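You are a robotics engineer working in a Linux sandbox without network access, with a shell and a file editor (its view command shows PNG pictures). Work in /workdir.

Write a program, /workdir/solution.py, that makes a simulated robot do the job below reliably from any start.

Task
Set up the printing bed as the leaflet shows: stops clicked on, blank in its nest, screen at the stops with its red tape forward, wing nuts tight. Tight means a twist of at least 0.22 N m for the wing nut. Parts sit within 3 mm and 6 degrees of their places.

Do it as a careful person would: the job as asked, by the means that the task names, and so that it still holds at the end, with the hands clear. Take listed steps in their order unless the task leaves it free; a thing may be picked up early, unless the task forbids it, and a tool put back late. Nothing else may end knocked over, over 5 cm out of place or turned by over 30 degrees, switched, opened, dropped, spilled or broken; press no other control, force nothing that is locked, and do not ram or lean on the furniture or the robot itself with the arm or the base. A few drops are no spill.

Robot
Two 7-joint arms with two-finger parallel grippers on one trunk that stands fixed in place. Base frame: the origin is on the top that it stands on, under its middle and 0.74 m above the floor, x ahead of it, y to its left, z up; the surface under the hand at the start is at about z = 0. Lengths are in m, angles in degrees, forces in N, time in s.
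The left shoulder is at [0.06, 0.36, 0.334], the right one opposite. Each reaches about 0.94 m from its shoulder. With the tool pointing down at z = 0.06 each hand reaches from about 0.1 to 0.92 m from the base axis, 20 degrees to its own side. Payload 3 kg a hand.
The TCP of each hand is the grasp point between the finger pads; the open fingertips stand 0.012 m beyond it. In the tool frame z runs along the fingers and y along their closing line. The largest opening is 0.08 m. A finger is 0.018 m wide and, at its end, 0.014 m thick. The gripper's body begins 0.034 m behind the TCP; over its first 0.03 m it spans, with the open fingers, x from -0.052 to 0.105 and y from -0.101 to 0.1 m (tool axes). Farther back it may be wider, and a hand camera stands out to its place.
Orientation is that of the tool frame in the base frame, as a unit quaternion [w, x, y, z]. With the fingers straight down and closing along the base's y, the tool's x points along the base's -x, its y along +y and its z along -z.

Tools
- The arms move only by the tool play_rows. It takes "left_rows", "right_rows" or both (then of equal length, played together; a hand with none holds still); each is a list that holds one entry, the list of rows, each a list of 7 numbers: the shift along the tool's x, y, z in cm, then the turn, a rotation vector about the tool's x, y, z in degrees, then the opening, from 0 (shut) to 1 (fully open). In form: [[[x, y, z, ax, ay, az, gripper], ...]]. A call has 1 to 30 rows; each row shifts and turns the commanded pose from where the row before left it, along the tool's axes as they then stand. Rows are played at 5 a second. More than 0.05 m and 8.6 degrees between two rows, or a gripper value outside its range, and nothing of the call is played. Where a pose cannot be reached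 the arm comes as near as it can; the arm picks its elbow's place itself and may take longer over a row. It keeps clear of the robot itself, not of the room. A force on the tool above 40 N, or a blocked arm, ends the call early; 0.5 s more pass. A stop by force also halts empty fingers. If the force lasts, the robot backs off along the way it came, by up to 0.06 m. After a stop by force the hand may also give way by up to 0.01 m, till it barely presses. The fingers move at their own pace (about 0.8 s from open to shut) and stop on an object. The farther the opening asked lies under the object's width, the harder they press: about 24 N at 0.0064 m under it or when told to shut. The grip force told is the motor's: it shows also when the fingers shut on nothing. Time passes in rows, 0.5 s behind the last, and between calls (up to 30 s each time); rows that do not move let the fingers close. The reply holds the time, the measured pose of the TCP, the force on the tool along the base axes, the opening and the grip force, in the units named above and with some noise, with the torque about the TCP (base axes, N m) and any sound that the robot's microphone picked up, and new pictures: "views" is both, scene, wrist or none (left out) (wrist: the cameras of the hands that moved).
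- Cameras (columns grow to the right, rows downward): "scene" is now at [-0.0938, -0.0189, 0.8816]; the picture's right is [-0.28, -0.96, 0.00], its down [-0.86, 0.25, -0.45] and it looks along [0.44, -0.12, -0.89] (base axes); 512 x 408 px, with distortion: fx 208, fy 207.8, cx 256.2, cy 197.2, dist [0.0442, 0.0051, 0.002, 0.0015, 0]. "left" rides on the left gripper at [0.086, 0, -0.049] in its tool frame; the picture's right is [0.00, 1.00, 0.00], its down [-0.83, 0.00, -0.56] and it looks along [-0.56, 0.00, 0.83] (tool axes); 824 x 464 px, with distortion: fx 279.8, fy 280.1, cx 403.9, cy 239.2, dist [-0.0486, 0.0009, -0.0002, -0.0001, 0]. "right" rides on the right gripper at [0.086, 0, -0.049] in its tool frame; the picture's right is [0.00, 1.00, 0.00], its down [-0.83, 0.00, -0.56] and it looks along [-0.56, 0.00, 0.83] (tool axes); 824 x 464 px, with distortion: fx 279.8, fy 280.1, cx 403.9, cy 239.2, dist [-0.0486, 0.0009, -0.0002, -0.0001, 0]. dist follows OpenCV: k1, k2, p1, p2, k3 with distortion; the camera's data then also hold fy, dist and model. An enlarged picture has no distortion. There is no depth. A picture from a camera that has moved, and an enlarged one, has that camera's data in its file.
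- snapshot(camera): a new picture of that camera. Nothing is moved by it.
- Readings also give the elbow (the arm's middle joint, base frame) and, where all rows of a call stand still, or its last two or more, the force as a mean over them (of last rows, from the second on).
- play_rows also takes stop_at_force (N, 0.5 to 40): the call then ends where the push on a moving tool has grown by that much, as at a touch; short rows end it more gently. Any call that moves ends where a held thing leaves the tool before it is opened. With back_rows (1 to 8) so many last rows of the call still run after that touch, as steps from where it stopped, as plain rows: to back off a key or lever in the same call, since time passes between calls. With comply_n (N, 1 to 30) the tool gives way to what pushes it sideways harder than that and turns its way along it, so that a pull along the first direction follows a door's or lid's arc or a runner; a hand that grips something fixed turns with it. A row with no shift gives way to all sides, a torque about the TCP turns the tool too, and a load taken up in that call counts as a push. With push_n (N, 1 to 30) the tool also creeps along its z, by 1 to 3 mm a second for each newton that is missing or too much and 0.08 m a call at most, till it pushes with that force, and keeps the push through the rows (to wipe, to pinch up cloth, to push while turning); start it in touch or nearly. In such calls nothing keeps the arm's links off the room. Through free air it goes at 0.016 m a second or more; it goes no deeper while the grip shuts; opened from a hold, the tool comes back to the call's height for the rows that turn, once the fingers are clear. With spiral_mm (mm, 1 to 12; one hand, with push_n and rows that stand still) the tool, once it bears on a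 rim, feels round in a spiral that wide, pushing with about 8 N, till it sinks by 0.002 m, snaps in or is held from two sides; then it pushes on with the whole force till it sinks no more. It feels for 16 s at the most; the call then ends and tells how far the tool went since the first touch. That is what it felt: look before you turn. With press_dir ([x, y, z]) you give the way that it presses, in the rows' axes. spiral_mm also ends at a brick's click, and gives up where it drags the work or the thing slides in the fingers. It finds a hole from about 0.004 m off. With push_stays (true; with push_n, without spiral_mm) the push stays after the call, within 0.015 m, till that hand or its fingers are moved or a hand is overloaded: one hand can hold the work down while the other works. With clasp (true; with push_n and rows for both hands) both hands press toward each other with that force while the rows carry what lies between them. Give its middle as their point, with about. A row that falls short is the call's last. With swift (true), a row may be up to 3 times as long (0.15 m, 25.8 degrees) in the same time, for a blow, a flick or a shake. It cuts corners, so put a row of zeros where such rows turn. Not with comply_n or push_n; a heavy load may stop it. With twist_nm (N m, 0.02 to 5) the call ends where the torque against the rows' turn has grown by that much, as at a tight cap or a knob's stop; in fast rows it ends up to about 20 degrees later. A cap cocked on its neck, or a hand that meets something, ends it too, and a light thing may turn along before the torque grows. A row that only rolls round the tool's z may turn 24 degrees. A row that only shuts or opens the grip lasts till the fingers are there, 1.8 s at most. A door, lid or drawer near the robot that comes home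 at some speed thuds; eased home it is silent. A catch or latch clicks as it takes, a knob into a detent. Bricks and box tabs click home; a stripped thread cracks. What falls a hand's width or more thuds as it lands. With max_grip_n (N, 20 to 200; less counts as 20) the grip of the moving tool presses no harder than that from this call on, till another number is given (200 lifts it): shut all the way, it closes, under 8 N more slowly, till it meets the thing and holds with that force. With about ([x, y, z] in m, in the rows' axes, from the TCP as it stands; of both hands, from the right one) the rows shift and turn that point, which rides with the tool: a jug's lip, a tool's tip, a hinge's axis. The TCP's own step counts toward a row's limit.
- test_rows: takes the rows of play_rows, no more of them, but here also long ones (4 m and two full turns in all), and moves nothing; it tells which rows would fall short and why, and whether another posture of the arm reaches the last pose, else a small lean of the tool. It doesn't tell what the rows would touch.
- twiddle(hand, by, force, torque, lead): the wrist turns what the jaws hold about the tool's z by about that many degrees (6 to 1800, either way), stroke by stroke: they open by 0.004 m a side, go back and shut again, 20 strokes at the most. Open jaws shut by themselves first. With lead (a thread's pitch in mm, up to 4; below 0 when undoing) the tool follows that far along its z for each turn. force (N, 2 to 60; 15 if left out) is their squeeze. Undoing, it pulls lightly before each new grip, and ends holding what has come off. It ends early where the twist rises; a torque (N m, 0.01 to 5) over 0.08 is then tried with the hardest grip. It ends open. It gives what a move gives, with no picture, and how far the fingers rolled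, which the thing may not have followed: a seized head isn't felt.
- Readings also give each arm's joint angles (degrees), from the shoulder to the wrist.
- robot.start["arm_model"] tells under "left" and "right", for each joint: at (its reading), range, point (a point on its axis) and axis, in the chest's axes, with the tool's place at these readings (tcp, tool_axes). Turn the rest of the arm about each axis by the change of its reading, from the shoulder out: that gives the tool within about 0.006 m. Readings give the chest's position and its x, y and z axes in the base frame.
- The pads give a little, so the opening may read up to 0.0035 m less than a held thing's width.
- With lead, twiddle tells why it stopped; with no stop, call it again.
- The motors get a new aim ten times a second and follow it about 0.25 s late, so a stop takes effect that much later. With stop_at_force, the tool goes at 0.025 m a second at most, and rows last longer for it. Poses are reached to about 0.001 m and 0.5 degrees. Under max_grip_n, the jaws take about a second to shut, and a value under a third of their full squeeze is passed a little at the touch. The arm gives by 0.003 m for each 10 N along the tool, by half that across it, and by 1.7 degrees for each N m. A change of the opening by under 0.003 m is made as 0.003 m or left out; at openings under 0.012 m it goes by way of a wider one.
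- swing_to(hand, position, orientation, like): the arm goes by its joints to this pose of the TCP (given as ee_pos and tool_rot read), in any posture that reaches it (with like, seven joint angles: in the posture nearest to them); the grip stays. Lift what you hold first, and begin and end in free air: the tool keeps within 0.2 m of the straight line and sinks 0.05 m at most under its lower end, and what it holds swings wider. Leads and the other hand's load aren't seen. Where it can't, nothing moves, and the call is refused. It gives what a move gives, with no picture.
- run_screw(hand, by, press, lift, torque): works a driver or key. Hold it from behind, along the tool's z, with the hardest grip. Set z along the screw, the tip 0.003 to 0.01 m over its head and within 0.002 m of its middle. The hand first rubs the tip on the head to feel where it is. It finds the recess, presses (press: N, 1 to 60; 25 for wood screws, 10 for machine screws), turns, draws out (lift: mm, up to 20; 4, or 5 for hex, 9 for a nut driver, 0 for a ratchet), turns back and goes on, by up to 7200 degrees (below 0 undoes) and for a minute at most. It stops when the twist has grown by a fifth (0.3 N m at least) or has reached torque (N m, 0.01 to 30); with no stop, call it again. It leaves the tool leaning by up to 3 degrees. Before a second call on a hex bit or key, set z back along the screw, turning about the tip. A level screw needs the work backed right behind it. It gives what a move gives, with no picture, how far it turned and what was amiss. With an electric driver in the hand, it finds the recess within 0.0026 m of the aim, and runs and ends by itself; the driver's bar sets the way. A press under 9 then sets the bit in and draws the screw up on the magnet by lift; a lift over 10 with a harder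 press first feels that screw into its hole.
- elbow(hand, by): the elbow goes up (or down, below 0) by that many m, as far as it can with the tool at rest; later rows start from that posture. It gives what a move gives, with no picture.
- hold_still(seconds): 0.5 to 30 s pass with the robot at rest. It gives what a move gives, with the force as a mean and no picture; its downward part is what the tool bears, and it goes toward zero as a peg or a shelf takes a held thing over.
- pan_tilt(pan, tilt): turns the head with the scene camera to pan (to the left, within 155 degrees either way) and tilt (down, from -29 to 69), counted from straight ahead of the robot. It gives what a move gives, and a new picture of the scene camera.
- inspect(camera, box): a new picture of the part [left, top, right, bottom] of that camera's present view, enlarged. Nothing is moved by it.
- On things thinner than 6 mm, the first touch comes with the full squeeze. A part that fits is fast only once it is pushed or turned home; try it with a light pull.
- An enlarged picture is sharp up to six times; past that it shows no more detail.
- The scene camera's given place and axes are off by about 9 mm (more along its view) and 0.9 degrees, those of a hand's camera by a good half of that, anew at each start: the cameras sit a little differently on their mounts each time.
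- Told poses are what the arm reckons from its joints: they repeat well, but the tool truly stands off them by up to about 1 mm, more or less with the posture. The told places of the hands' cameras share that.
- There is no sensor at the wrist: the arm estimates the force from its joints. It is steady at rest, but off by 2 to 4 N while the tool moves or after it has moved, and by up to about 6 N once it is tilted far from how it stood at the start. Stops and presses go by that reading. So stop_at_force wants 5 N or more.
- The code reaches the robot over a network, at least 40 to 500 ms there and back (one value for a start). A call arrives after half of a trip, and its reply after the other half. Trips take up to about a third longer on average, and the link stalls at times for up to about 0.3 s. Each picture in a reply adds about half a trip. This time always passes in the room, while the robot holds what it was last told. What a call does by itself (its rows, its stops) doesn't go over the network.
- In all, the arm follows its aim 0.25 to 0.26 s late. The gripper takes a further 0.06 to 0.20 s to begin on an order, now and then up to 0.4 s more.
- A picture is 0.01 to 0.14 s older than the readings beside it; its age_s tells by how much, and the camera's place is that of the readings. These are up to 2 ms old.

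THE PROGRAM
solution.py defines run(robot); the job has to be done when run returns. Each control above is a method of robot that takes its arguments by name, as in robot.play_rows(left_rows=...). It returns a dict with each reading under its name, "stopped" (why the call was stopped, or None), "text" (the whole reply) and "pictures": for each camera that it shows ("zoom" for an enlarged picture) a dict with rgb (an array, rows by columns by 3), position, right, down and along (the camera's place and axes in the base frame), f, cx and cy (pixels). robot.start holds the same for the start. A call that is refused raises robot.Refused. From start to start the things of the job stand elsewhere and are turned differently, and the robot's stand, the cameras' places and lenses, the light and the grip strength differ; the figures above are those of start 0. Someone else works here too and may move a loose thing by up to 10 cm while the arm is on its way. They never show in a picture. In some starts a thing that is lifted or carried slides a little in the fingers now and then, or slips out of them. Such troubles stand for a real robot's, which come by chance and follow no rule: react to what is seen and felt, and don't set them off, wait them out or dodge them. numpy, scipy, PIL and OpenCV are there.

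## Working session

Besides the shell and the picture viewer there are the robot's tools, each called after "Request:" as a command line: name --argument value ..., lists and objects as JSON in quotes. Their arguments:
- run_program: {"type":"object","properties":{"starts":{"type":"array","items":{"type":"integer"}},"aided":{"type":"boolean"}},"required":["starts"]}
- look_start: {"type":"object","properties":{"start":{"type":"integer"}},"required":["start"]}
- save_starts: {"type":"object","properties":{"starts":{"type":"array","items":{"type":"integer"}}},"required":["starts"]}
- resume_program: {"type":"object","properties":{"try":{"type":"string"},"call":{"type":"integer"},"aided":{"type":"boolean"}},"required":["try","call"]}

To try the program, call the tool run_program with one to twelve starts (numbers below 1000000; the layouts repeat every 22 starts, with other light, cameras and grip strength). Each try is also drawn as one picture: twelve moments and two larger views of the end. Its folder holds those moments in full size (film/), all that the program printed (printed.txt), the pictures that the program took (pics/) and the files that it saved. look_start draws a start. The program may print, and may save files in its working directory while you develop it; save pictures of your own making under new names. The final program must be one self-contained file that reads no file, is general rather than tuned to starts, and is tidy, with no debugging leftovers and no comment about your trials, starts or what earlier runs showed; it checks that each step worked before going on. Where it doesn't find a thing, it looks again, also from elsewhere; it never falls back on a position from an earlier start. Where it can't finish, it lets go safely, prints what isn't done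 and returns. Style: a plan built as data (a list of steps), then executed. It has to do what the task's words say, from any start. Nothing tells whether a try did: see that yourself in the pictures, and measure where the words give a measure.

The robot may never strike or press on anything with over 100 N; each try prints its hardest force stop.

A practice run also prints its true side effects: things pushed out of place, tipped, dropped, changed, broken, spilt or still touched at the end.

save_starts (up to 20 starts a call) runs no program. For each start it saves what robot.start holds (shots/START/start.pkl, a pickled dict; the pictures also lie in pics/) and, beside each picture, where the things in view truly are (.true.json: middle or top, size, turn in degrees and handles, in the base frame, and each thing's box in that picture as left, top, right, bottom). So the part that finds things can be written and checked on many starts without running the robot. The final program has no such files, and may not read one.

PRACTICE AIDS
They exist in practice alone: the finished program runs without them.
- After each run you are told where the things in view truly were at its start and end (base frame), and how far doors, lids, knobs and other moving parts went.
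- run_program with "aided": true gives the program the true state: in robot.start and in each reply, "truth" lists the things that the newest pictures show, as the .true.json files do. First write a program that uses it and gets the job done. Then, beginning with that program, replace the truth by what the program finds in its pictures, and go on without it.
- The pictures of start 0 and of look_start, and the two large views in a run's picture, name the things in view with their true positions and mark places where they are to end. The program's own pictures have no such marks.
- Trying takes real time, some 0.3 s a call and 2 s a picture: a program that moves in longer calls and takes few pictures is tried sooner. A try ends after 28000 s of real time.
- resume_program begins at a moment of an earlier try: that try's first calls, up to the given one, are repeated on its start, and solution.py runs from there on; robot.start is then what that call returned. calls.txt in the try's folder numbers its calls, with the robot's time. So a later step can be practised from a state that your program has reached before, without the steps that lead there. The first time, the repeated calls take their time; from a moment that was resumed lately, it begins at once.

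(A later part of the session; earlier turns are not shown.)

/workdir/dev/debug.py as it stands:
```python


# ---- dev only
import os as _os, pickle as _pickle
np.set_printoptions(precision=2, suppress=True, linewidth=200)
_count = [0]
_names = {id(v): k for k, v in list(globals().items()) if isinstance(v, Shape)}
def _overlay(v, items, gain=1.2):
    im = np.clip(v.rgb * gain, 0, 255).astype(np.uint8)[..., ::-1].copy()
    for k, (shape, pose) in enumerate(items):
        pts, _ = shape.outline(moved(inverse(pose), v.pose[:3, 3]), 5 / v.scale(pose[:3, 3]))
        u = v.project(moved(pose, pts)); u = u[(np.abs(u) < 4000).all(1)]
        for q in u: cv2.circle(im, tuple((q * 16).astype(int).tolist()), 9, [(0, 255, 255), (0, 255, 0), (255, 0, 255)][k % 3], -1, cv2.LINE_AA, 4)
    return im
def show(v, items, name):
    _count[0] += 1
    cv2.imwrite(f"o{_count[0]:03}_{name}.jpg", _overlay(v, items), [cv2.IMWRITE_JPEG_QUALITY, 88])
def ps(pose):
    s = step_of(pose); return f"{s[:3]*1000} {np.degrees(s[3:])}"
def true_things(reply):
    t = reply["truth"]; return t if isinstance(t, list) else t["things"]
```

Request:
run_program --starts '[5]' --aided true

```text
start 5: the program ran to its end; ended at 70 s after 50 calls; force stops 0; side effects: none; picture: runs/024_start5/film.png
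truly, at the start (base frame, m): printing bed middle [0.325, 0.493, 0.037], turned 166.0 degrees; sign blank middle [0.303, 0.774, 0.015], turned -101.0 degrees; printing screen middle [0.444, 0.101, 0.01], turned -106.0 degrees; clamp strap middle [0.42, 0.775, 0.005], turned 80.0 degrees; clamp strap middle [0.52, 0.742, 0.005], turned 53.0 degrees; register stop middle [0.439, 0.663, 0.01], turned -50.0 degrees; register stop middle [0.418, 0.706, 0.01], turned -108.0 degrees; register stop middle [0.339, 0.868, 0.01], turned 111.0 degrees; wing nut middle [0.28, 0.323, 0.008], turned 92.0 degrees; wing nut middle [0.316, 0.212, 0.008], turned 132.0 degrees; reflective tape roll middle [0.62, 0.05, 0.013], turned 180.0 degrees; reflective tape roll middle [0.7, 0.12, 0.013], turned 180.0 degrees; reflective tape roll middle [0.61, -0.07, 0.013], turned 180.0 degrees; printing leaflet middle [0.679, 0.47, 0.133], turned -90.0 degrees; reflective tape roll middle [0.72, 0.0, 0.013], turned 180.0 degrees; reflective tape roll middle [0.71, -0.12, 0.013], turned 180.0 degrees
truly, at the end (base frame, m): printing bed middle [0.325, 0.493, 0.037], turned 166.0 degrees; sign blank middle [0.303, 0.774, 0.015], turned -101.0 degrees; printing screen middle [0.444, 0.101, 0.01], turned -106.0 degrees; clamp strap middle [0.42, 0.775, 0.005], turned 80.0 degrees; clamp strap middle [0.52, 0.742, 0.005], turned 53.0 degrees; register stop middle [0.439, 0.663, 0.01], turned -50.0 degrees; register stop middle [0.418, 0.706, 0.01], turned -108.0 degrees; register stop middle [0.339, 0.868, 0.01], turned 111.0 degrees; wing nut middle [0.28, 0.323, 0.008], turned 92.0 degrees; wing nut middle [0.316, 0.212, 0.008], turned 132.0 degrees
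ort: row 11, 12, 13, 14, 15, 16, 17 (row 11: joint 2, 7 at its end (1 is at the shoulder); short by 0.001 m and 10.0 degrees; another posture of the arm reaches the last pose)
roll [  8 -29  -6 123  -2 106 -41] -43 [-0.07 -0.17 -0.19] [-0.01  0.15  0.36] [0.1 1.1 0.5]
roll [ 18 -30 -13 123  -4 106 -81] -88 [-0.17 -0.04 -0.09] [-0.05  0.1   0.25] [-0.5  1.3  0.3]
roll [  28  -32  -21  123   -7  106 -122] -134 [-0.15  0.09 -0.09] [-0.14  0.04  0.45] [-0.7  1.2  0.9]
roll [  38  -34  -28  123  -10  107 -161] -177 [0.04 0.48 0.5 ] [ 0.06 -0.05  0.38] [-0.9  2.   0.6]
up [  40  -27  -27  100   -7  124 -162] -176 [-0.08 -0.31 -0.28] [-0.09  0.22 -0.45] [-1.5  1.5  1.2]
home True
home [ -3 -23   2 100   0 123  -1] 0 [ 0.13 -0.18 -0.06] [-0.13 -0.08  0.09] [-0.7  0.6 -0.1]
plan [[ -78.    3.   70.  137.  161.  -30. -167.]] [False]
swing True
top [-67 -60  65 165  58  67 -32] 20 [-0.28 -0.1  -0.1 ] [0.   0.   0.08] [0.1 0.6 0.2]
every row is in reach
down [-70 -55  74 166  65  60 -34] 20 [-0.12 -0.26 -0.2 ] [-0.13  0.09  0.19] [0.9 0.  1.7]
down [-76 -50  84 166  72  53 -38] 20 [-0.05 -0.44 -0.1 ] [-0.13  0.09  0.19] [0.6 0.5 1.6]
down [-85 -46  96 164  81  47 -42] 20 [-0.4  -0.36  0.3 ] [-0.11 -0.02  0.19] [-0.3  1.7  1. ]
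rest [-85 -46  96 164  81  47 -42] 20 [-0.27 -0.42  0.1 ] [-0.11 -0.02  0.19] [-0.2  1.8  1.1]
rest [-85 -46  96 164  81  47 -42] 20 [-0.27 -0.42  0.1 ] [-0.11 -0.02  0.19] [-0.2  1.8  1.1]
rest [-85 -46  96 164  81  47 -42] 20 [-0.27 -0.42  0.1 ] [-0.11 -0.02  0.19] [-0.2  1.7  1. ]
left hand would fall short: row 13, 14, 15, 16, 17 (row 13: the arm would meet the robot's body; short by 0.0 m and 11.0 degrees; another posture of the arm reaches the last pose)
left hand would fall short: row 9, 10, 11, 12, 13, 14, 15, 16, 17 (row 9: joint 7 at its end (1 is at the shoulder); short by 0.001 m and 17.0 degrees; another posture of the arm reaches the last pose)
roll [-85 -42  96 164  79  43 -86] -24 [-0.01  0.22 -0.1 ] [0.   0.   0.24] [-0.3  1.8  0.6]
roll [ -86  -38   96  164   76   39 -129] -68 [-0.26  0.11  0.1 ] [ 0.1  -0.06  0.4 ] [0.1 1.6 0.8]
roll [ -87  -32   96  165   72   34 -170] -112 [-0.02  0.22 -0.  ] [ 0.06 -0.09  0.17] [-0.3  0.8  1.6]
roll [ -88  -21   95  166   61   24 -208] -156 [0.69 0.42 0.4 ] [ 0.05 -0.22  0.46] [0.4 0.2 1.3]
up [ -59  -49   58  166   50   57 -202] -156 [-1.24  0.33 -0.6 ] [-0.18  0.31 -0.36] [0.2 0.7 0.1]
home True
home [ -3 -23   2 100   0 123  -1] 0 [ 0.    0.32 -0.  ] [-0.09  0.04 -0.13] [ 1.6  0.3 -0.2]
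```

```bash
cd /workdir && cat $(ls -d runs/0*_start5 | tail -1)/printed.txt | cut -c1-260
```

```text
plan [[  18.  -21.  -34.  158.  161.  -30. -160.]] [False]
swing False
top [ -3 -23   2 100   0 123  -1] 0 [0.63 0.22 0.02] [-0.23 -0.19 -0.04] [-0.9 -0.4 -0.6]
every row is in reach
down [ -3 -26   2 108   0 117  -1] 0 [-0.12  0.32 -0.26] [-0.11  0.04 -0.02] [0.  0.1 0.7]
down [ -3 -28   2 116   0 112  -1] 0 [0.5  0.32 0.08] [-0.11  0.04 -0.02] [-0.4  0.4  1.7]
down [ -3 -29   2 123   1 106  -1] 0 [ 0.22  0.12 -0.03] [-0.11  0.04 -0.02] [-1.2  1.7  1.2]
rest [ -3 -29   2 123   1 106  -1] 0 [0.09 0.22 0.35] [-0.11 -0.08 -0.02] [-1.   2.   1.3]
rest [ -3 -29   2 123   1 106  -1] 0 [0.09 0.22 0.35] [-0.11 -0.08 -0.02] [-0.8  2.1  1.3]
rest [ -3 -29   2 123   1 106  -1] 0 [0.09 0.22 0.35] [-0.11 -0.08 -0.02] [-0.9  2.   1.2]
left hand would fall short: row 16, 17 (row 16: joint 2, 7 at its end (1 is at the shoulder); short by 0.001 m and 19.0 degrees; another posture of the arm reaches the last pose)
left hand would fall short: row 11, 12, 13, 14, 15, 16, 17 (row 11: joint 2, 7 at its end (1 is at the shoulder); short by 0.001 m and 10.0 degrees; another posture of the arm reaches the last pose)
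roll [  7 -29  -5 123  -2 106 -42] -42 [0.17 0.29 0.5 ] [0.11 0.1  0.27] [0.2 1.6 1.4]
roll [ 16 -30 -12 123  -4 106 -82] -88 [-0.17 -0.25  0.2 ] [-0.21  0.13  0.41] [-0.8 -0.2  0.5]
roll [  26  -31  -20  123   -7  106 -122] -134 [ 0.01 -0.17  0.26] [0.03 0.26 0.56] [-0.6  0.7  0.4]
roll [  37  -34  -27  123  -10  107 -161] -177 [-0.34  0.35  0.01] [ 0.04 -0.05  0.27] [0.9 1.2 0.3]
up [  38  -27  -26  100   -7  124 -162] -176 [-0.06 -0.2  -0.19] [ 0.05  0.23 -0.36] [-1.2  0.9  0.4]
home True
home [ -1 -23   1 100   0 123   0] 0 [0.03 0.12 0.22] [0.23 0.04 0.04] [-0.4 -0.7 -1. ]
plan [[ -98.  -41.   55.  160. -140.  -30.  116.]] [False]
swing False
top [ -1 -23   1 100   0 123   0] 0 [0.03 0.12 0.22] [0.23 0.04 0.04] [-0.4 -0.7 -1. ]
every row is in reach
down [ -1 -26   1 108   0 117   0] 0 [ 0.55  0.02 -0.33] [0.23 0.04 0.04] [-1.1  0.7  1. ]
down [ -1 -28   1 116   0 112   0] 0 [ 0.56 -0.58  0.21] [-0.11  0.04 -0.02] [-0.5  0.6  0.4]
down [ -1 -29   1 123   0 106   0] 0 [ 0.   -0.18  0.  ] [-0.11  0.04 -0.02] [-1.3  0.9  1.5]
rest [ -1 -29   1 123   0 106   0] 0 [ 0.07 -0.18 -0.19] [-0.11  0.04 -0.02] [-1.4  0.8  1.4]
rest [ -1 -29   1 123   0 106   0] 0 [ 0.07 -0.08 -0.19] [-0.09  0.04 -0.13] [-1.2  0.8  1.4]
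rest [ -1 -29   1 123   0 106   0] 0 [ 0.07 -0.08 -0.19] [-0.09  0.04 -0.13] [-1.4  0.7  1.4]
left hand would fall short: row 16, 17 (row 16: joint 2, 7 at its end (1 is at the shoulder); short by 0.001 m and 19.0 degrees; another posture of the arm reaches the last pose)
left hand would fall short: row 11, 12, 13, 14, 15, 16, 17 (row 11: joint 2, 7 at its end (1 is at the shoulder); short by 0.001 m and 10.0 degrees; another posture of the arm reaches the last pose)
roll [  8 -29  -6 123  -2 106 -41] -43 [-0.07 -0.17 -0.19] [-0.01  0.15  0.36] [0.1 1.1 0.5]
roll [ 18 -30 -13 123  -4 106 -81] -88 [-0.17 -0.04 -0.09] [-0.05  0.1   0.25] [-0.5  1.3  0.3]
roll [  28  -32  -21  123   -7  106 -122] -134 [-0.15  0.09 -0.09] [-0.14  0.04  0.45] [-0.7  1.2  0.9]
roll [  38  -34  -28  123  -10  107 -161] -177 [0.04 0.48 0.5 ] [ 0.06 -0.05  0.38] [-0.9  2.   0.6]
up [  40  -27  -27  100   -7  124 -162] -176 [-0.08 -0.31 -0.28] [-0.09  0.22 -0.45] [-1.5  1.5  1.2]
home True
home [ -3 -23   2 100   0 123  -1] 0 [ 0.13 -0.18 -0.06] [-0.13 -0.08  0.09] [-0.7  0.6 -0.1]
plan [[ -78.    3.   70.  137.  161.  -30. -167.]] [False]
swing True
top [-67 -60  65 165  58  67 -32] 20 [-0.28 -0.1  -0.1 ] [0.   0.   0.08] [0.1 0.6 0.2]
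every row is in reach
down [-70 -55  74 166  65  60 -34] 20 [-0.12 -0.26 -0.2 ] [-0.13  0.09  0.19] [0.9 0.  1.7]
down [-76 -50  84 166  72  53 -38] 20 [-0.05 -0.44 -0.1 ] [-0.13  0.09  0.19] [0.6 0.5 1.6]
down [-85 -46  96 164  81  47 -42] 20 [-0.4  -0.36  0.3 ] [-0.11 -0.02  0.19] [-0.3  1.7  1. ]
rest [-85 -46  96 164  81  47 -42] 20 [-0.27 -0.42  0.1 ] [-0.11 -0.02  0.19] [-0.2  1.8  1.1]
rest [-85 -46  96 164  81  47 -42] 20 [-0.27 -0.42  0.1 ] [-0.11 -0.02  0.19] [-0.2  1.8  1.1]
rest [-85 -46  96 164  81  47 -42] 20 [-0.27 -0.42  0.1 ] [-0.11 -0.02  0.19] [-0.2  1.7  1. ]
left hand would fall short: row 13, 14, 15, 16, 17 (row 13: the arm would meet the robot's body; short by 0.0 m and 11.0 degrees; another posture of the arm reaches the last pose)
left hand would fall short: row 9, 10, 11, 12, 13, 14, 15, 16, 17 (row 9: joint 7 at its end (1 is at the shoulder); short by 0.001 m and 17.0 degrees; another posture of the arm reaches the last pose)
roll [-85 -42  96 164  79  43 -86] -24 [-0.01  0.22 -0.1 ] [0.   0.   0.24] [-0.3  1.8  0.6]
roll [ -86  -38   96  164   76   39 -129] -68 [-0.26  0.11  0.1 ] [ 0.1  -0.06  0.4 ] [0.1 1.6 0.8]
roll [ -87  -32   96  165   72   34 -170] -112 [-0.02  0.22 -0.  ] [ 0.06 -0.09  0.17] [-0.3  0.8  1.6]
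roll [ -88  -21   95  166   61   24 -208] -156 [0.69 0.42 0.4 ] [ 0.05 -0.22  0.46] [0.4 0.2 1.3]
up [ -59  -49   58  166   50   57 -202] -156 [-1.24  0.33 -0.6 ] [-0.18  0.31 -0.36] [0.2 0.7 0.1]
home True
home [ -3 -23   2 100   0 123  -1] 0 [ 0.    0.32 -0.  ] [-0.09  0.04 -0.13] [ 1.6  0.3 -0.2]
```

```bash
cd /workdir && ls && wc -l src/*.py dev/*.py && cat build.sh dbuild.sh && cat /tmp/sub.py
```

```text
__pycache__
build.sh
dbuild.sh
dev
mont.py
pics
runs
shots
solution.py
src
start0
   171 src/10_geometry.py
    53 src/20_parts.py
   104 src/25_kinds.py
    38 src/27_steps.py
   119 src/30_view.py
    43 src/35_fit.py
   154 src/36_find.py
   220 src/40_arm.py
   110 src/50_plan.py
   233 src/60_crew.py
   221 src/70_hands.py
   214 src/80_job.py
    13 src/90_main.py
    31 dev/col.py
    21 dev/debug.py
    77 dev/devlib.py
    42 dev/load.py
    23 dev/meas.py
    74 dev/meas2.py
    29 dev/t_find.py
    13 dev/t_fit.py
    25 dev/t_job.py
    23 dev/t_land.py
    14 dev/t_map.py
    12 dev/t_plan.py
    16 dev/t_probe.py
    24 dev/t_reach.py
    17 dev/t_tape.py
   122 dev/trace.py
    32 dev/x1.py
    16 dev/x2.py
    30 dev/x3.py
    35 dev/x4.py
    17 dev/x5.py
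    23 dev/x6.py
    24 dev/x7.py
    24 dev/x8.py
  2457 total
#!/bin/bash
cd /workdir
if [ -z "$1" ]; then cat src/*.py > solution.py; else cat src/[0-8]*.py "$@" > solution.py; fi
python3 -m py_compile solution.py
#!/bin/bash
cd /workdir; cat src/*.py dev/debug.py dev/trace.py "$@" > solution.py; python3 -m py_compile solution.py
def sub(f,a,b):
    f='/workdir/'+f; s=open(f).read(); assert s.count(a)==1,(f,a,s.count(a))
    open(f,'w').write(s.replace(a,b))
def between(f,a,z,b):
    f='/workdir/'+f; s=open(f).read(); assert s.count(a)==1,(f,a,s.count(a)); i=s.index(a); j=s.index(z,i) if z else len(s)
    open(f,'w').write(s[:i]+b+s[j:])
```

```bash
cd /workdir && cat src/00* 2>/dev/null; cat src/10_geometry.py src/20_parts.py src/25_kinds.py src/27_steps.py
```

```text
import functools
import itertools
from typing import NamedTuple

import cv2
import numpy as np
from scipy import ndimage
from scipy.spatial import ConvexHull
from scipy.spatial.transform import Rotation

MM = 0.001
X, Y, Z = np.eye(3)


# ---------------------------------------------------------------- poses and solids

def shift(x=0.0, y=0.0, z=0.0):
    pose = np.eye(4)
    pose[:3, 3] = x, y, z
    return pose


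def turn(axis, degrees):
    pose = np.eye(4)
    pose[:3, :3] = Rotation.from_rotvec(np.radians(degrees) * np.asarray(axis)).as_matrix()
    return pose


def nudge(step):
    """The pose made of a shift (m) and a rotation vector (rad)."""
    pose = shift(*step[:3])
    pose[:3, :3] = Rotation.from_rotvec(step[3:]).as_matrix()
    return pose


def step_of(pose):
    return np.r_[pose[:3, 3], Rotation.from_matrix(pose[:3, :3]).as_rotvec()]


def inverse(pose):
    return np.linalg.inv(pose)


def moved(pose, points):
    return np.asarray(points, float) @ pose[:3, :3].T + pose[:3, 3]


def flat(x, y, yaw, z=0.0):
    return shift(x, y, z) @ turn(Z, yaw)


def yaw_of(pose):
    return float(np.degrees(np.arctan2(-pose[0, 1], pose[1, 1])))


def apart(a, b):
    """Distance (m) and angle (degrees) between two poses."""
    step = step_of(inverse(a) @ b)
    return np.linalg.norm(step[:3]), np.degrees(np.linalg.norm(step[3:]))


def angle_between(a, b):
    return float(np.degrees(np.arccos(np.clip(np.dot(a, b), -1, 1))))


def tool_at(point, yaw, pitch=0.0):
    """Fingers down; a positive pitch leans the hand so that its camera rises."""
    return flat(point[0], point[1], yaw, point[2]) @ turn(Y, 180 + pitch)


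def raised(pose, height):
    return shift(z=height) @ pose


class Solid:
    """A convex body, given by its corners in mm. Of a plain one only the outline shows."""

    def __init__(self, corners, plain=False):
        points = np.asarray(corners, float) * MM
        hull = ConvexHull(points)
        self.corners = points[hull.vertices]
        self.planes = np.unique(hull.equations.round(7), axis=0)
        edges = []
        for face, (triangle, others) in enumerate(zip(hull.simplices, hull.neighbors)):
            for k, other in enumerate(others):
                first, second = hull.equations[face, :3], hull.equations[other, :3]
                if face < other and first @ second < 0.9999:
                    edges.append([*points[np.delete(triangle, k)], first, second])
        self.edges = np.array(edges)
        self.creases = ((self.edges[:, 2] * self.edges[:, 3]).sum(1) < 0.8) & (not plain)

    def distance(self, points):
        return (points @ self.planes[:, :3].T + self.planes[:, 3]).max(-1)

    def hides(self, points, eye):
        start = points @ self.planes[:, :3].T + self.planes[:, 3] + 0.03 * MM
        rate = (eye - points) @ self.planes[:, :3].T
        cut = -start / np.where(np.abs(rate) < 1e-12, 1e-12, rate)
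        enter = np.where(rate <= -1e-12, cut, 0).max(1)
        leave = np.where(rate > -1e-12, cut, 1).min(1)
        return np.maximum(enter, 0) < np.minimum(leave, 1)


def box(x0, x1, y0, y1, z0, z1, plain=False):
    return Solid(list(itertools.product((x0, x1), (y0, y1), (z0, z1))), plain)


def circle(x, y, z, radius, sides=32):
    a = np.arange(sides) * 2 * np.pi / sides
    return np.c_[x + radius * np.cos(a), y + radius * np.sin(a), np.full(sides, z)]


def post(x, y, radius, z0, z1, chamfer=0.0):
    rings = [(z0, radius), (z1 - chamfer, radius), (z1, radius - chamfer)]
    return Solid(np.vstack([circle(x, y, z, r) for z, r in rings]), plain=chamfer > 0)


def oblong(x0, x1, y0, y1, z):
    return [(x0, y0, z), (x1, y0, z), (x1, y1, z), (x0, y1, z)]


def rim(corners, normal):
    """Edges of a closed line (mm) that is drawn on a face with this normal."""
    points = np.asarray(corners, float) * MM
    normals = np.tile(np.asarray(normal, float), (len(points), 1))
    return np.stack([points, np.roll(points, 1, 0), normals, normals], 1)


class Shape:
    """Convex solids and lines on their faces."""

    def __init__(self, solids, rims=()):
        self.solids, self.rims = list(solids), list(rims)
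        self.corners = np.vstack([s.corners for s in solids])
        self.edges = np.concatenate([s.edges for s in solids] + list(rims))
        self.drawn = np.concatenate([s.creases for s in solids] + [np.ones(len(r), bool) for r in rims])

    def joined(self, other, pose):
        """This shape with another one on it."""
        solids = [Solid(moved(pose, s.corners) / MM, not s.creases.any()) for s in other.solids]
        rims = [np.concatenate([moved(pose, r[:, :2]), r[:, 2:] @ pose[:3, :3].T], 1) for r in other.rims]
        return Shape(self.solids + solids, self.rims + rims)

    def marked(self, line):
        """This shape with nothing drawn but the given line."""
        shape = Shape(self.solids, [line])
        shape.edges, shape.drawn = line, np.ones(len(line), bool)
        return shape

    def distance(self, points):
        return np.min([s.distance(points) for s in self.solids], 0)

    def hides(self, points, eye):
        return np.any([s.hides(points, eye) for s in self.solids], 0)

    def outline(self, eye, spacing):
        """Points on the edges that show from the eye, and the edges' directions there."""
        start, end, first, second = self.edges.transpose(1, 0, 2)
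        front = ((eye - start) * first).sum(1) > 0, ((eye - start) * second).sum(1) > 0
        seen = (front[0] != front[1]) | (front[0] & self.drawn)
        if not seen.any():
            return np.zeros((0, 3)), np.zeros((0, 3))
        start, along = start[seen], (end - start)[seen]
        length = np.linalg.norm(along, axis=1)
        ends = np.cumsum(length)
        marks = np.arange(spacing / 2, ends[-1], spacing)
        edge = np.searchsorted(ends, marks)
        share = 1 - (ends[edge] - marks) / length[edge]
        points = start[edge] + along[edge] * share[:, None]
        free = ~self.hides(points, eye)
        return points[free], (along / length[:, None])[edge][free]


# ---------------------------------------------------------------- the parts (mm)
# The bed's frame: origin on the bench under the nest's middle, the rail toward +y.

PLATE, PADS, RAIL, PIN_TOP, STUD_TOP = 21.0, 27.8, 47.0, 35.0, 74.0
PINS = [(-104.6, 0.0), (-60.0, -74.6), (60.0, -74.6)]
STUDS = [(-60.0, 78.1), (60.0, 78.1)]
HEEL, BLOCK = 21.0, 12.0
SIDES = (-1, 1)

BED = Shape(
    [box(-138.9, 138.9, -92.4, 115.7, 0, PLATE, plain=True), box(-109.8, 109.8, 66, 110.7, PLATE, RAIL - 0.4)]
    + [box(a * 60.85, a * 63.8, -31.3, 31.3, PLATE, PLATE + 2.45, plain=True) for a in SIDES]
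    + [box(a * 20.1, a * 60.85, b * 28.3, b * 31.3, PLATE, PLATE + 2.45, plain=True) for a in SIDES for b in SIDES]
    + [box(a * 79.2, a * 92.8, b * 49.2, b * 62.8, PLATE, PADS - 0.2, plain=True) for a in SIDES for b in SIDES]
    + [post(x, y, 3, PLATE, PIN_TOP - 0.5, chamfer=1) for x, y in PINS]
    + [post(x, y, 3, RAIL, STUD_TOP - 0.8, chamfer=1) for x, y in STUDS]
    + [post(x, y + HEEL, 3, RAIL, RAIL + 10.5, chamfer=1) for x, y in STUDS])

STOP = Shape([post(0, 0, 9, -10, 10)], [rim(circle(0, 0, 10 * a, 3.2), a * Z) for a in SIDES])

BLANK = Shape([box(-59.9, 59.9, -27.4, 27.4, -2.4, 2.4)])

WOOD = Shape([box(-50, 50, -22, 22, -BLOCK, 0)])
PATCH = Shape([box(-20, 20, -20, 20, 0, 22)])

TAPE = rim(oblong(-25, 25, -64, -48, 10), Z)[::2]
SCREEN = Shape([box(-95, 95, a * 47, a * 65, -10, 10) for a in SIDES]
               + [box(a * 77, a * 95, -47, 47, -10, 10) for a in SIDES]
               + [box(-80, 80, -50, 50, -9.9, -9.2, plain=True)],
               [rim(oblong(-69, 69, -38.5, 38.5, -9.2), Z), TAPE])

HEEL_HOLE = rim(circle(0, HEEL, 5, 3.5), Z)
STRAP = Shape([Solid(np.vstack([circle(9 * a, 27 * b, 5 * c, 3, 16)
                                for a in SIDES for b in SIDES for c in SIDES]), plain=True)],
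              [rim(circle(0, 0, 5, 3.5), Z), HEEL_HOLE])

# A wing nut's frame: origin in the middle of its seat, z up the bore, the wings along y.
WING = [(6.5, 2.1), (17.6, 8.4), (17.6, 17.8), (16.8, 19.7), (14.8, 20.6), (10.9, 20.6), (6.8, 11.6)]
NUT = Shape([post(0, 0, 7.5, 0, 12)]
            + [Solid([(1.9 * b, a * y, z) for y, z in WING for b in SIDES]) for a in SIDES],
            [rim(circle(0, 0, 12, 3.4), Z), rim(circle(0, 0, 0, 3.4), -Z)])


def hand_shape(opening):
    """Fingers, body, side box and camera in the tool frame, for an opening in m."""
    gap = opening / MM / 2
    fingers = [box(-9, 9, a * gap, a * (gap + 14), -9, 12) for a in SIDES]
    knuckles = [box(-10, 10, a * (gap + 8), a * (gap + 25), -34, -9) for a in SIDES]
    return Shape(fingers + knuckles + [
        box(-20, 20, -101, 101, -60, -34), box(-28, 28, -104, 104, -110, -60),
        box(-52, -25, -22, 22, -85, -46), box(80, 106, -16, 16, -85, -50), box(25, 113, -16, 16, -105, -63)])


# ---------------------------------------------------------------- how the parts lie, look and are held

def at(x, y, z):
    return shift(x * MM, y * MM, z * MM)


class Grasp(NamedTuple):
    """The tool's pose over a resting part, the width held and the opening on the way there."""
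    tool: np.ndarray
    width: float
    gape: float
    use: str
    pitch: float
    cost: float


def pinches(x, y, tips, yaws, pitches, width, spare, use, put_pitch=None, cost=0.0):
    """Grasps whose lowest finger corner stands `tips` mm high, over the point x, y."""
    grasps = []
    for yaw, pitch in itertools.product(yaws, pitches):
        sine, cosine = np.sin(np.radians(pitch)), np.cos(np.radians(pitch))
        ahead = (12 * sine - 9 * np.sign(pitch) * cosine) * min(1.0, abs(pitch) / 45)
        tool = at(x, y, 0) @ turn(Z, yaw) @ tool_at(np.array([ahead, 0, tips + 12 * cosine + 9 * abs(sine)]) * MM, 0, pitch)
        grasps.append(Grasp(tool, width * MM, (width + spare) * MM, use,
                            pitch if put_pitch is None else put_pitch, cost + abs(pitch) / 30))
    return grasps


class Lie(NamedTuple):
    """A way to rest: the part's pose on its support, the turn after which it looks the same, its grasps."""
    pose: np.ndarray
    period: float
    grasps: list


class Kind(NamedTuple):
    """`patch` is where its colour shows from above: half length, half width and height in mm."""
    name: str
    number: int
    shape: Shape
    colour: str
    patch: tuple
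    lies: list
    mark: Shape = None


ROUND = range(0, 360, 30)

BEDS = Kind("bed", 1, BED, "plate", (139, 104, 21), [Lie(np.eye(4), 360, [])])

STOPS = Kind("stop", 3, STOP, "orange", (9, 9, 12), [
    Lie(at(0, 0, 10), 0, pinches(0, 0, 7.5, ROUND, [0], 18, 20, "fit")
        + pinches(0, 0, 6, ROUND, [-20, 22], 18, 20, "fit", cost=0.5)
        + pinches(0, 0, 3, ROUND, [-29, 45], 18, 20, "shunt")),
    Lie(at(0, 0, 9) @ turn(Y, 90), 180,
        pinches(0, 0, 1.5, (0, 180), [45], 18, 20, "right", put_pitch=-28)
        + pinches(0, 0, 1.5, (0, 180), [-28], 18, 20, "right", put_pitch=45)
        + pinches(0, 0, 2, (0, 90, 180, 270), [0, -29, 45], 19, 20, "shunt"))])

BLANKS = Kind("blank", 1, BLANK, "white", (60, 27.5, 5), [
    Lie(at(0, 0, 2.5), 180, pinches(0, 0, 1, (0, 180), [0], 55, 22, "fit")
        + pinches(0, 0, 0.5, (0, 180), [-15, 20, 40], 55, 22, "shunt"))])

SCREENS = Kind("screen", 1, SCREEN, "blue", (69, 38.5, 1), [
    Lie(at(0, 0, 10), 180, pinches(0, -56, 3.5, (0, 180), (0, -15, 15, 30), 18, 22, "fit")
        + pinches(0, 56, 3.5, (0, 180), (0, 25), 18, 22, "shunt"))], SCREEN.marked(TAPE))

STRAPS = Kind("strap", 2, STRAP, "black", (12, 30, 8), [
    Lie(at(0, 0, 5), 180, pinches(0, 0, 2, (90, 270), (0, -15, 15, 30), 24, 22, "fit")
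        + pinches(0, 0, 1.5, (90, 270), [-29, 45], 24, 22, "shunt")
        + pinches(0, 0, 2, (0, 180), (0, -29, 45), 60, 18, "shunt"))], STRAP.marked(HEEL_HOLE))

NUTS = Kind("wing nut", 2, NUT, "metal", (12, 12, 9), [
    Lie(np.eye(4), 180, pinches(0, 0, 3.5, (90, 270), [0], 15, 22, "fit")
        + pinches(0, 0, 6, (0, 180), (0, -29, 45), 36, 20, "shunt")
        + pinches(0, 0, 2, (90, 270), [-29, 45], 15, 22, "shunt")),
    Lie(at(-10.5, 0, 7.5) @ turn(Y, 90), 360,
        pinches(2.5, 0, 1.5, [0], [45, 38], 36, 20, "right", put_pitch=-27)
        + pinches(2.5, 0, 1.5, [180], [-27], 36, 20, "right", put_pitch=43, cost=0.5)
        + pinches(2.5, 0, 1.5, (0, 180), (0, -15, 15, -29, 30, 45), 36, 20, "shunt")
        + pinches(-2, 0, 2, (90, 270), (0, -29, 20, 45), 20, 22, "shunt", cost=2)
        + pinches(0, 0, 2, ROUND, (-29, 52), 36, 20, "shunt", cost=5))])

PARTS = (SCREENS, BLANKS, STRAPS, STOPS, NUTS)


class Thing:
    """A part that rests somewhere; `frame` stands under it on its support."""

    def __init__(self, kind, lie, frame, quality=0.0):
        self.kind, self.lie, self.frame, self.quality = kind, lie, frame, quality

    @property
    def pose(self):
        return self.frame @ self.lie.pose

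    @property
    def corners(self):
        return moved(self.pose, self.kind.shape.corners)

    def distance(self, point):
        return float(np.linalg.norm(self.frame[:2, 3] - point[:2]))


# ---------------------------------------------------------------- the plan

class Step(NamedTuple):
    """A part and its seat on the bed.

    `way_in` leads from where the part is lined up down into the seat, in mm from the seat.
    It counts as in when it has come within `slack` mm; the jaws then open to `release` mm.
    `turns` are the turns about its axis that leave it as good, and `finish` is what ends the step.
    """
    name: str
    kind: Kind
    seat: np.ndarray
    way_in: list
    slack: float
    release: float
    turns: tuple = (0,)
    finish: str = "confirm"


ONTO_PIN = [(0, 0, 18), (0, 0, 15.5), (0, 0, 2.5)]
INTO_NEST = [(0, 0, 8), (0, 0, 4), (0, 0, -0.5)]
UP_TO_STOPS = [(1.5, -2, 24), (1.5, -2, 16), (1.5, 0.7, 15.5), (1.5, 0.7, 8), (0.8, 0.2, 1), (0, 0, -1)]
OVER_STUD = [(0, 0, 32), (0, 0, 28), (0, 0, -0.5)]
ONTO_THREAD = [(0, 0, 22), (0, 0, 18), (0, 0, 7)]

PLAN = [
    Step("side stop", STOPS, at(*PINS[0], PLATE + 10), ONTO_PIN, 8, 34, ROUND, "click"),
    Step("first front stop", STOPS, at(*PINS[1], PLATE + 10), ONTO_PIN, 8, 34, ROUND, "click"),
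    Step("second front stop", STOPS, at(*PINS[2], PLATE + 10), ONTO_PIN, 8, 34, ROUND, "click"),
    Step("blank", BLANKS, at(0, 0, PLATE + 2.5), INTO_NEST, 1.7, 68, (0, 180)),
    Step("screen", SCREENS, at(0, 0, PADS + 10), UP_TO_STOPS, 2.5, 34),
    Step("first strap", STRAPS, at(*STUDS[0], RAIL + 5.5), OVER_STUD, 4, 40),
    Step("second strap", STRAPS, at(*STUDS[1], RAIL + 5.5), OVER_STUD, 4, 40),
    Step("first wing nut", NUTS, at(*STUDS[0], RAIL + 10.7), ONTO_THREAD, 10.5, 48, ROUND, "screw_down"),
    Step("second wing nut", NUTS, at(*STUDS[1], RAIL + 10.7), ONTO_THREAD, 10.5, 48, ROUND, "screw_down"),
]
```

```bash
cd /workdir && cat src/30_view.py src/35_fit.py src/36_find.py
```

```text
# ---------------------------------------------------------------- pictures and edge fitting

def told_pose(picture):
    u, _, v = np.linalg.svd(np.c_[picture["right"], picture["down"], picture["along"]])
    pose = shift(*picture["position"])
    pose[:3, :3] = u @ v
    return pose


class View:
    """A picture with its camera. `fix` is the camera's true seat in its told frame."""

    def __init__(self, picture, fix=np.eye(4), blockers=()):
        self.rgb = cv2.GaussianBlur(np.asarray(picture["rgb"], np.float32), (0, 0), 0.8)
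        self.size = np.array(self.rgb.shape[1::-1])
        self.told, self.fix = told_pose(picture), fix
        self.focal = np.array([picture["f"], picture.get("fy", picture["f"])])
        self.centre = np.array([picture["cx"], picture["cy"]]) - 0.5
        self.bend = np.asarray(picture.get("dist", np.zeros(5)), float)
        self.blockers = list(blockers)

    @property
    def pose(self):
        return self.told @ self.fix

    def pixels(self, local):
        """Pixels of points in the camera's frame; far off for what it cannot see."""
        depth = np.maximum(local[..., 2], 1e-6)
        x, y = local[..., 0] / depth, local[..., 1] / depth
        r2 = np.minimum(x * x + y * y, 5.0)
        k1, k2, p1, p2, k3 = self.bend
        gain = 1 + r2 * (k1 + r2 * (k2 + r2 * k3))
        bent = np.stack([x * gain + 2 * p1 * x * y + p2 * (r2 + 2 * x * x),
                         y * gain + 2 * p2 * x * y + p1 * (r2 + 2 * y * y)], -1)
        return np.where(r2[..., None] < 5.0, bent * self.focal + self.centre, -1e4)

    def project(self, points):
        return self.pixels(moved(inverse(self.pose), points))

    def inside(self, pixels, margin=2):
        return ((pixels >= margin) & (pixels <= self.size - 1 - margin)).all(-1)

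    def blocked(self, points, more=()):
        hidden = np.zeros(len(points), bool)
        for shape, pose in [*self.blockers, *more]:
            back = inverse(pose)
            hidden |= shape.hides(moved(back, points), moved(back, self.pose[:3, 3]))
        return hidden

    def colours(self, pixels):
        grid = pixels.reshape(len(pixels), -1, 2).astype(np.float32)
        taken = cv2.remap(self.rgb, grid, None, cv2.INTER_LINEAR, borderMode=cv2.BORDER_REPLICATE)
        return taken.reshape(*pixels.shape[:-1], 3)

    def scale(self, point):
        """Pixels per metre at this point."""
        return self.focal[0] / max(moved(inverse(self.pose), point)[2], 0.03)


class Edges:
    """Where a shape's edges should show in a view, and where they do show."""

    STEP = 0.5

    def __init__(self, view, shape, pose, reach, others=()):
        self.view = view
        scale = view.scale(pose[:3, 3])
        self.grain = max(1.0, scale * 0.2 * MM)
        reach = float(np.clip(reach * scale, 2.0, 40.0))
        points, along = shape.outline(moved(inverse(pose), view.pose[:3, 3]), 4 / scale)
        pixels = view.project(moved(pose, points))
        keep = view.inside(pixels, reach + 2)
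        keep[keep] = ~view.blocked(moved(pose, points[keep]), others)
        self.points, pixels = points[keep], pixels[keep]
        tangent = view.project(moved(pose, self.points + along[keep] * 1e-4)) - pixels
        tangent /= np.linalg.norm(tangent, axis=1, keepdims=True) + 1e-12
        self.normal = tangent[:, ::-1] * [1, -1]
        self.found, self.strength, self.off = pixels, np.zeros(len(pixels)), np.zeros(len(pixels))
        if len(pixels):
            self.search(pixels, tangent, reach)

    def search(self, pixels, tangent, reach):
        span = np.arange(-reach - 1.5, reach + 1.51, self.STEP)
        line = pixels[:, None] + span[:, None] * self.normal[:, None]
        profile = sum(self.view.colours(line + k * tangent[:, None]) for k in (-1.5, 0, 1.5)) / 3
        slope = np.linalg.norm(profile[:, 4:] - profile[:, :-4], axis=2)
        level = profile.mean((1, 2))[:, None] + 30
        slope, span = slope / level, span[2:-2]
        peak = (slope[:, 1:-1] >= slope[:, :-2]) & (slope[:, 1:-1] >= slope[:, 2:])
        merit = peak * np.sqrt(slope[:, 1:-1]) * np.exp(-0.5 * (span[1:-1] / (0.7 * reach)) ** 2)
        best, row = merit.argmax(1) + 1, np.arange(len(pixels))
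        before, top, after = slope[row, best - 1], slope[row, best], slope[row, best + 1]
        fine = np.clip(0.5 * (before - after) / (before - 2 * top + after - 1e-9), -0.5, 0.5)
        self.off = span[best] + fine * self.STEP
        self.found = pixels + self.off[:, None] * self.normal
        self.strength = np.clip((top - 0.04) / 0.16, 0, 1) * (merit.max(1) > 0)

    def misses(self, pose, fix=None):
        camera = self.view.pose if fix is None else self.view.told @ fix
        pixels = self.view.pixels(moved(inverse(camera) @ pose, self.points))
        return ((pixels - self.found) * self.normal).sum(1)


def robust_step(misses, strength, start, spread, width):
    """Least squares that ignores outliers and keeps each unknown within about its spread."""
    free = np.flatnonzero(spread > 0)
    values = start.copy()
    base = misses(values)
    probes = np.eye(len(values))[free] * 1e-5
    slopes = np.stack([(misses(values + p) - base) / 1e-5 for p in probes], 1)
    step = np.zeros(len(free))
    for loosen in (3, 2, 1, 1, 1):
        weight = strength / (1 + ((base + slopes @ step) / (width * loosen)) ** 2) ** 2 / 4
        normal = slopes.T @ (slopes * weight[:, None]) + np.diag(spread[free] ** -2.0)
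        step = -np.linalg.solve(normal, slopes.T @ (weight * base) + start[free] / spread[free] ** 2)
    values[free] += step
    return values


ON_BENCH = np.array([0.02, 0.02, 0, 0, 0, 0.5])


class Fit:
    """A shape's pose, drawn to the edges in some views. It may move about `frame` by `spread`."""

    def __init__(self, views, shape, pose, spread=ON_BENCH, reaches=(5, 3, 1.5, 0.8), frame=None, others=()):
        frame = shift(*pose[:3, 3]) if frame is None else frame
        within, values = inverse(frame) @ pose, np.zeros(6)
        self.pose, self.quality, self.count = pose, 0.0, 0
        for reach in reaches:
            edges = [Edges(view, shape, self.pose, reach * MM, others) for view in views]
            strength = np.concatenate([e.strength for e in edges])
            if len(strength) < 8:
                return

            def misses(step):
                return np.concatenate([e.misses(frame @ nudge(step) @ within) / e.grain for e in edges])

            values = robust_step(misses, strength, values, spread, max(0.8, 0.6 * reach))
            self.pose = frame @ nudge(values) @ within
        self.count = len(strength)
        self.quality = float(np.mean(strength * np.exp(-0.5 * (misses(values) / 0.8) ** 2)))


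def calibrate(views, bed, doubt):
    """The bed's pose and the camera's true seat that together explain views from several sides."""
    spread = np.r_[doubt, doubt, 0.0003, 0.002, 0.002, 5 * doubt, [0.005] * 3, [0.012] * 3]
    values = np.zeros(12)
    for reach in (8, 6, 4, 2.5, 1.5, 1, 1):
        edges = [Edges(view, BED, bed @ nudge(values[:6]), reach * MM) for view in views]

        def misses(step):
            return np.concatenate([e.misses(bed @ nudge(step[:6]), nudge(step[6:])) for e in edges])

        strength = np.concatenate([e.strength for e in edges])
        values = robust_step(misses, strength, values, spread, max(0.7, 0.6 * reach))
        for view in views:
            view.fix = nudge(values[6:])
    quality = float(np.mean(strength * np.exp(-0.5 * (misses(values) / 0.8) ** 2)))
    return bed @ nudge(values[:6]), nudge(values[6:]), quality


# ---------------------------------------------------------------- finding things by their colour

CELL = 2 * MM


def ramp(values, low, high):
    return np.clip((values - low) / (high - low), 0, 1)


def tones(rgb):
    """Warmth, greenness and lightness, as logarithms."""
    red, green, blue = np.moveaxis(np.log(rgb + 8), -1, 0)
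    return np.stack([(red - blue) / 2, green - (red + blue) / 2, green], -1)


def bench_tone(view):
    pixels = tones(view.rgb[::4, ::4]).reshape(-1, 3)
    warmth = np.percentile(pixels[:, 0], 80)
    return np.median(pixels[np.abs(pixels[:, 0] - warmth) < 0.09], 0)


def evidence(colour, tone):
    """How well tones, taken against the bench's, suit a colour."""
    warm, green, light = np.moveaxis(tone, -1, 0)
    grey = ramp(warm, -0.1, -0.2) * ramp(warm, -0.54, -0.44)
    return {
        "plate": lambda: grey * ramp(green, 0.015, 0.045) * ramp(light, -0.6, -0.3),
        "blue": lambda: ramp(warm, -0.42, -0.54),
        "white": lambda: grey * ramp(light, 0.25, 0.5) * ramp(green, 0.07, 0.04),
        "black": lambda: grey * ramp(light, 0.1, -0.15) * ramp(green, 0.06, 0.03),
        "orange": lambda: ramp(warm, 0.05, 0.13) * ramp(green, -0.25, -0.15),
        "metal": lambda: ramp(warm, -0.06, -0.16) * ramp(warm, -0.5, -0.42) * ramp(np.abs(green), 0.06, 0.035),
        "bench": lambda: ramp(np.abs(warm), 0.11, 0.07) * ramp(np.abs(green), 0.07, 0.045),
    }[colour]()


def ground(area, cell, z):
    """A level grid of points (x by y by 3) over the area x0, x1, y0, y1."""
    x, y = np.meshgrid(np.arange(*area[:2], cell), np.arange(*area[2:], cell), indexing="ij")
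    return np.stack([x, y, np.full_like(x, z)], -1)


def covered(view, bodies, margin):
    """The part of the picture that these bodies take up."""
    mask = np.zeros(view.rgb.shape[:2], np.uint8)
    for shape, pose in bodies:
        for solid in shape.solids:
            pixels = view.project(moved(pose, solid.corners))
            pixels = pixels[(np.abs(pixels) < 5000).all(1)]
            if len(pixels) > 2:
                cv2.fillConvexPoly(mask, cv2.convexHull(pixels.round().astype(np.int32)), 1)
    return cv2.dilate(mask, np.ones((2 * margin + 1,) * 2, np.uint8))


def from_above(view, points, known):
    """The tones at the points, taken against the bench's, and which points show beside the known bodies."""
    pixels = view.project(points)
    shown = view.inside(pixels)
    column, row = np.where(shown[..., None], pixels, 0).round().astype(int).transpose(2, 0, 1)
    shown &= covered(view, [*view.blockers, *known], 4)[row, column] == 0
    return tones(view.colours(pixels)) - bench_tone(view), shown


def stencil(kind, yaw):
    """Weights over the kind's patch of colour and over a band round it."""
    length, width = np.array(kind.patch[:2]) * MM
    reach = np.ceil((np.hypot(length, width) + 20 * MM) / CELL) * CELL
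    points = moved(turn(Z, -yaw), ground((-reach, reach + CELL / 2) * 2, CELL, 0))
    x, y = points[..., 0], points[..., 1]
    beyond = np.hypot(x, y) - length if length == width else np.maximum(np.abs(x) - length, np.abs(y) - width)
    inner, outer = beyond < 0, (beyond > 9 * MM) & (beyond < 18 * MM)
    if kind is BEDS:
        rail = (np.abs(x) < 105 * MM) & (np.abs(y - 76 * MM) < 18 * MM)
        inner, outer = inner & ~rail & ((np.abs(x) > 105 * MM) | (y < 40 * MM)), outer | rail
    return np.float32(inner / inner.sum()), np.float32(outer / outer.sum())


def sightings(view, kind, area, least, known=()):
    """Places in the area, best first, where the view shows a patch like this kind's: score, point, yaw."""
    points = ground(area, CELL, kind.patch[2] * MM)
    tone, shown = from_above(view, points, known)
    shade = np.float32(evidence(kind.colour, tone) * shown)
    stray = np.float32(shade + 0.35 * (1 - ramp(tone[..., 0], -0.15, -0.08) * shown))
    step = 360 if kind.patch[0] == kind.patch[1] else 7.5 if kind.patch[0] > 50 else 15
    yaws = np.arange(0, kind.lies[0].period or 360, step)
    scores = np.array([cv2.filter2D(shade, -1, inner) - cv2.filter2D(stray, -1, outer)
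                       for inner, outer in (stencil(kind, yaw) for yaw in yaws)])
    best, found = ndimage.gaussian_filter(scores.max(0), 0.7), []
    while best.max() > least and len(found) < 8:
        place = np.unravel_index(best.argmax(), best.shape)
        found.append((best[place], points[place], yaws[scores[:, place[0], place[1]].argmax()]))
        best[np.linalg.norm(points - points[place], axis=2) < (min(kind.patch[:2]) + 12) * MM] = -1
    return found


def settle(views, thing, reaches, others=()):
    """The thing, drawn to its edges while it stays on its support."""
    spread = np.array([0.02, 0.02, 0, 0, 0, 0.5 if thing.lie.period else 0])
    fit = Fit(views, thing.kind.shape, thing.pose, spread, reaches, thing.frame, others)
    return Thing(thing.kind, thing.lie, fit.pose @ inverse(thing.lie.pose), fit.quality)


def oriented(views, thing, others=()):
    """Of a thing and its half-turned twin, the one whose mark shows."""
    if thing.kind.mark is None:
        return thing
    twins = [thing, Thing(thing.kind, thing.lie, thing.frame @ turn(Z, 180), thing.quality)]
    return max(twins, key=lambda twin: Fit(views, thing.kind.mark, twin.pose, np.full(6, 1e-4), (0.6,), None, others).quality)


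def recognise(view, kind, frames, others=()):
    """The best way in which a thing of this kind, resting at about one of the frames, explains the view."""
    guesses = []
    for frame, lie in itertools.product(frames, kind.lies):
        yaws = range(0, lie.period or 1, 30) if kind.patch[0] == kind.patch[1] else [0]
        guesses += [Thing(kind, lie, frame @ turn(Z, yaw)) for yaw in yaws]
    size = max(kind.patch[:2]) / 10
    guesses = [settle([view], guess, (4 + size, 3 + size / 2, 2.5), others) for guess in guesses]
    guesses = sorted(guesses, key=lambda guess: -guess.quality)[:3]
    guesses = [settle([view], guess, (3, 2, 1.2, 0.8), others) for guess in guesses]
    return oriented([view], max(guesses, key=lambda guess: guess.quality), others)


class Land:
    """The bench as the views show it: its walls, and a bound on the height of whatever else stands on it."""

    AREA, CELL = (-0.2, 1.1, -1.2, 1.4), 0.01

    def __init__(self, views, known):
        points = ground(self.AREA, self.CELL, 0)
        bare = seen = np.zeros(points.shape[:2], bool)
        for view in views:
            tone, shown = from_above(view, points, known)
            bare, seen = bare | shown & (evidence("bench", tone) > 0.3), seen | shown
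        square = np.ones((3, 3), bool)
        bare = ndimage.binary_opening(ndimage.binary_closing(bare), square)
        labels, _ = ndimage.label(bare | ~seen & ndimage.binary_fill_holes(seen))
        bare &= labels == np.bincount(labels[bare]).argmax()
        x, y = points[bare].T[:2] / MM
        (right, left), front = np.percentile(y, [0.1, 99.9]), x.max()
        self.walls = Shape([box(-300, 1500, left, left + 500, 0, 1500), box(-300, 1500, right - 500, right, 0, 1500),
                            box(front, front + 500, -1500, 1500, 0, 1500)])
        taken = ndimage.binary_opening(seen & ~bare & (points[..., 0] > 0.25), square)
        broad = ndimage.binary_opening(taken, np.ones((12, 12), bool))
        leaning = np.minimum(1.45 * self.CELL * np.cumsum(broad, 0), 0.28) * broad
        height = np.maximum(0.03 * (taken & ~ndimage.binary_dilation(broad, square, 2)), leaning)
        levels = np.arange(0, 0.46, self.CELL)
        self.field = self.CELL * (ndimage.distance_transform_edt(levels >= height[..., None]) - 0.7)

    def gaps(self, points):
        cells = (points - [*self.AREA[::2], 0]) / self.CELL
        return ndimage.map_coordinates(self.field, np.moveaxis(cells, -1, 0), order=1, mode="nearest")
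```

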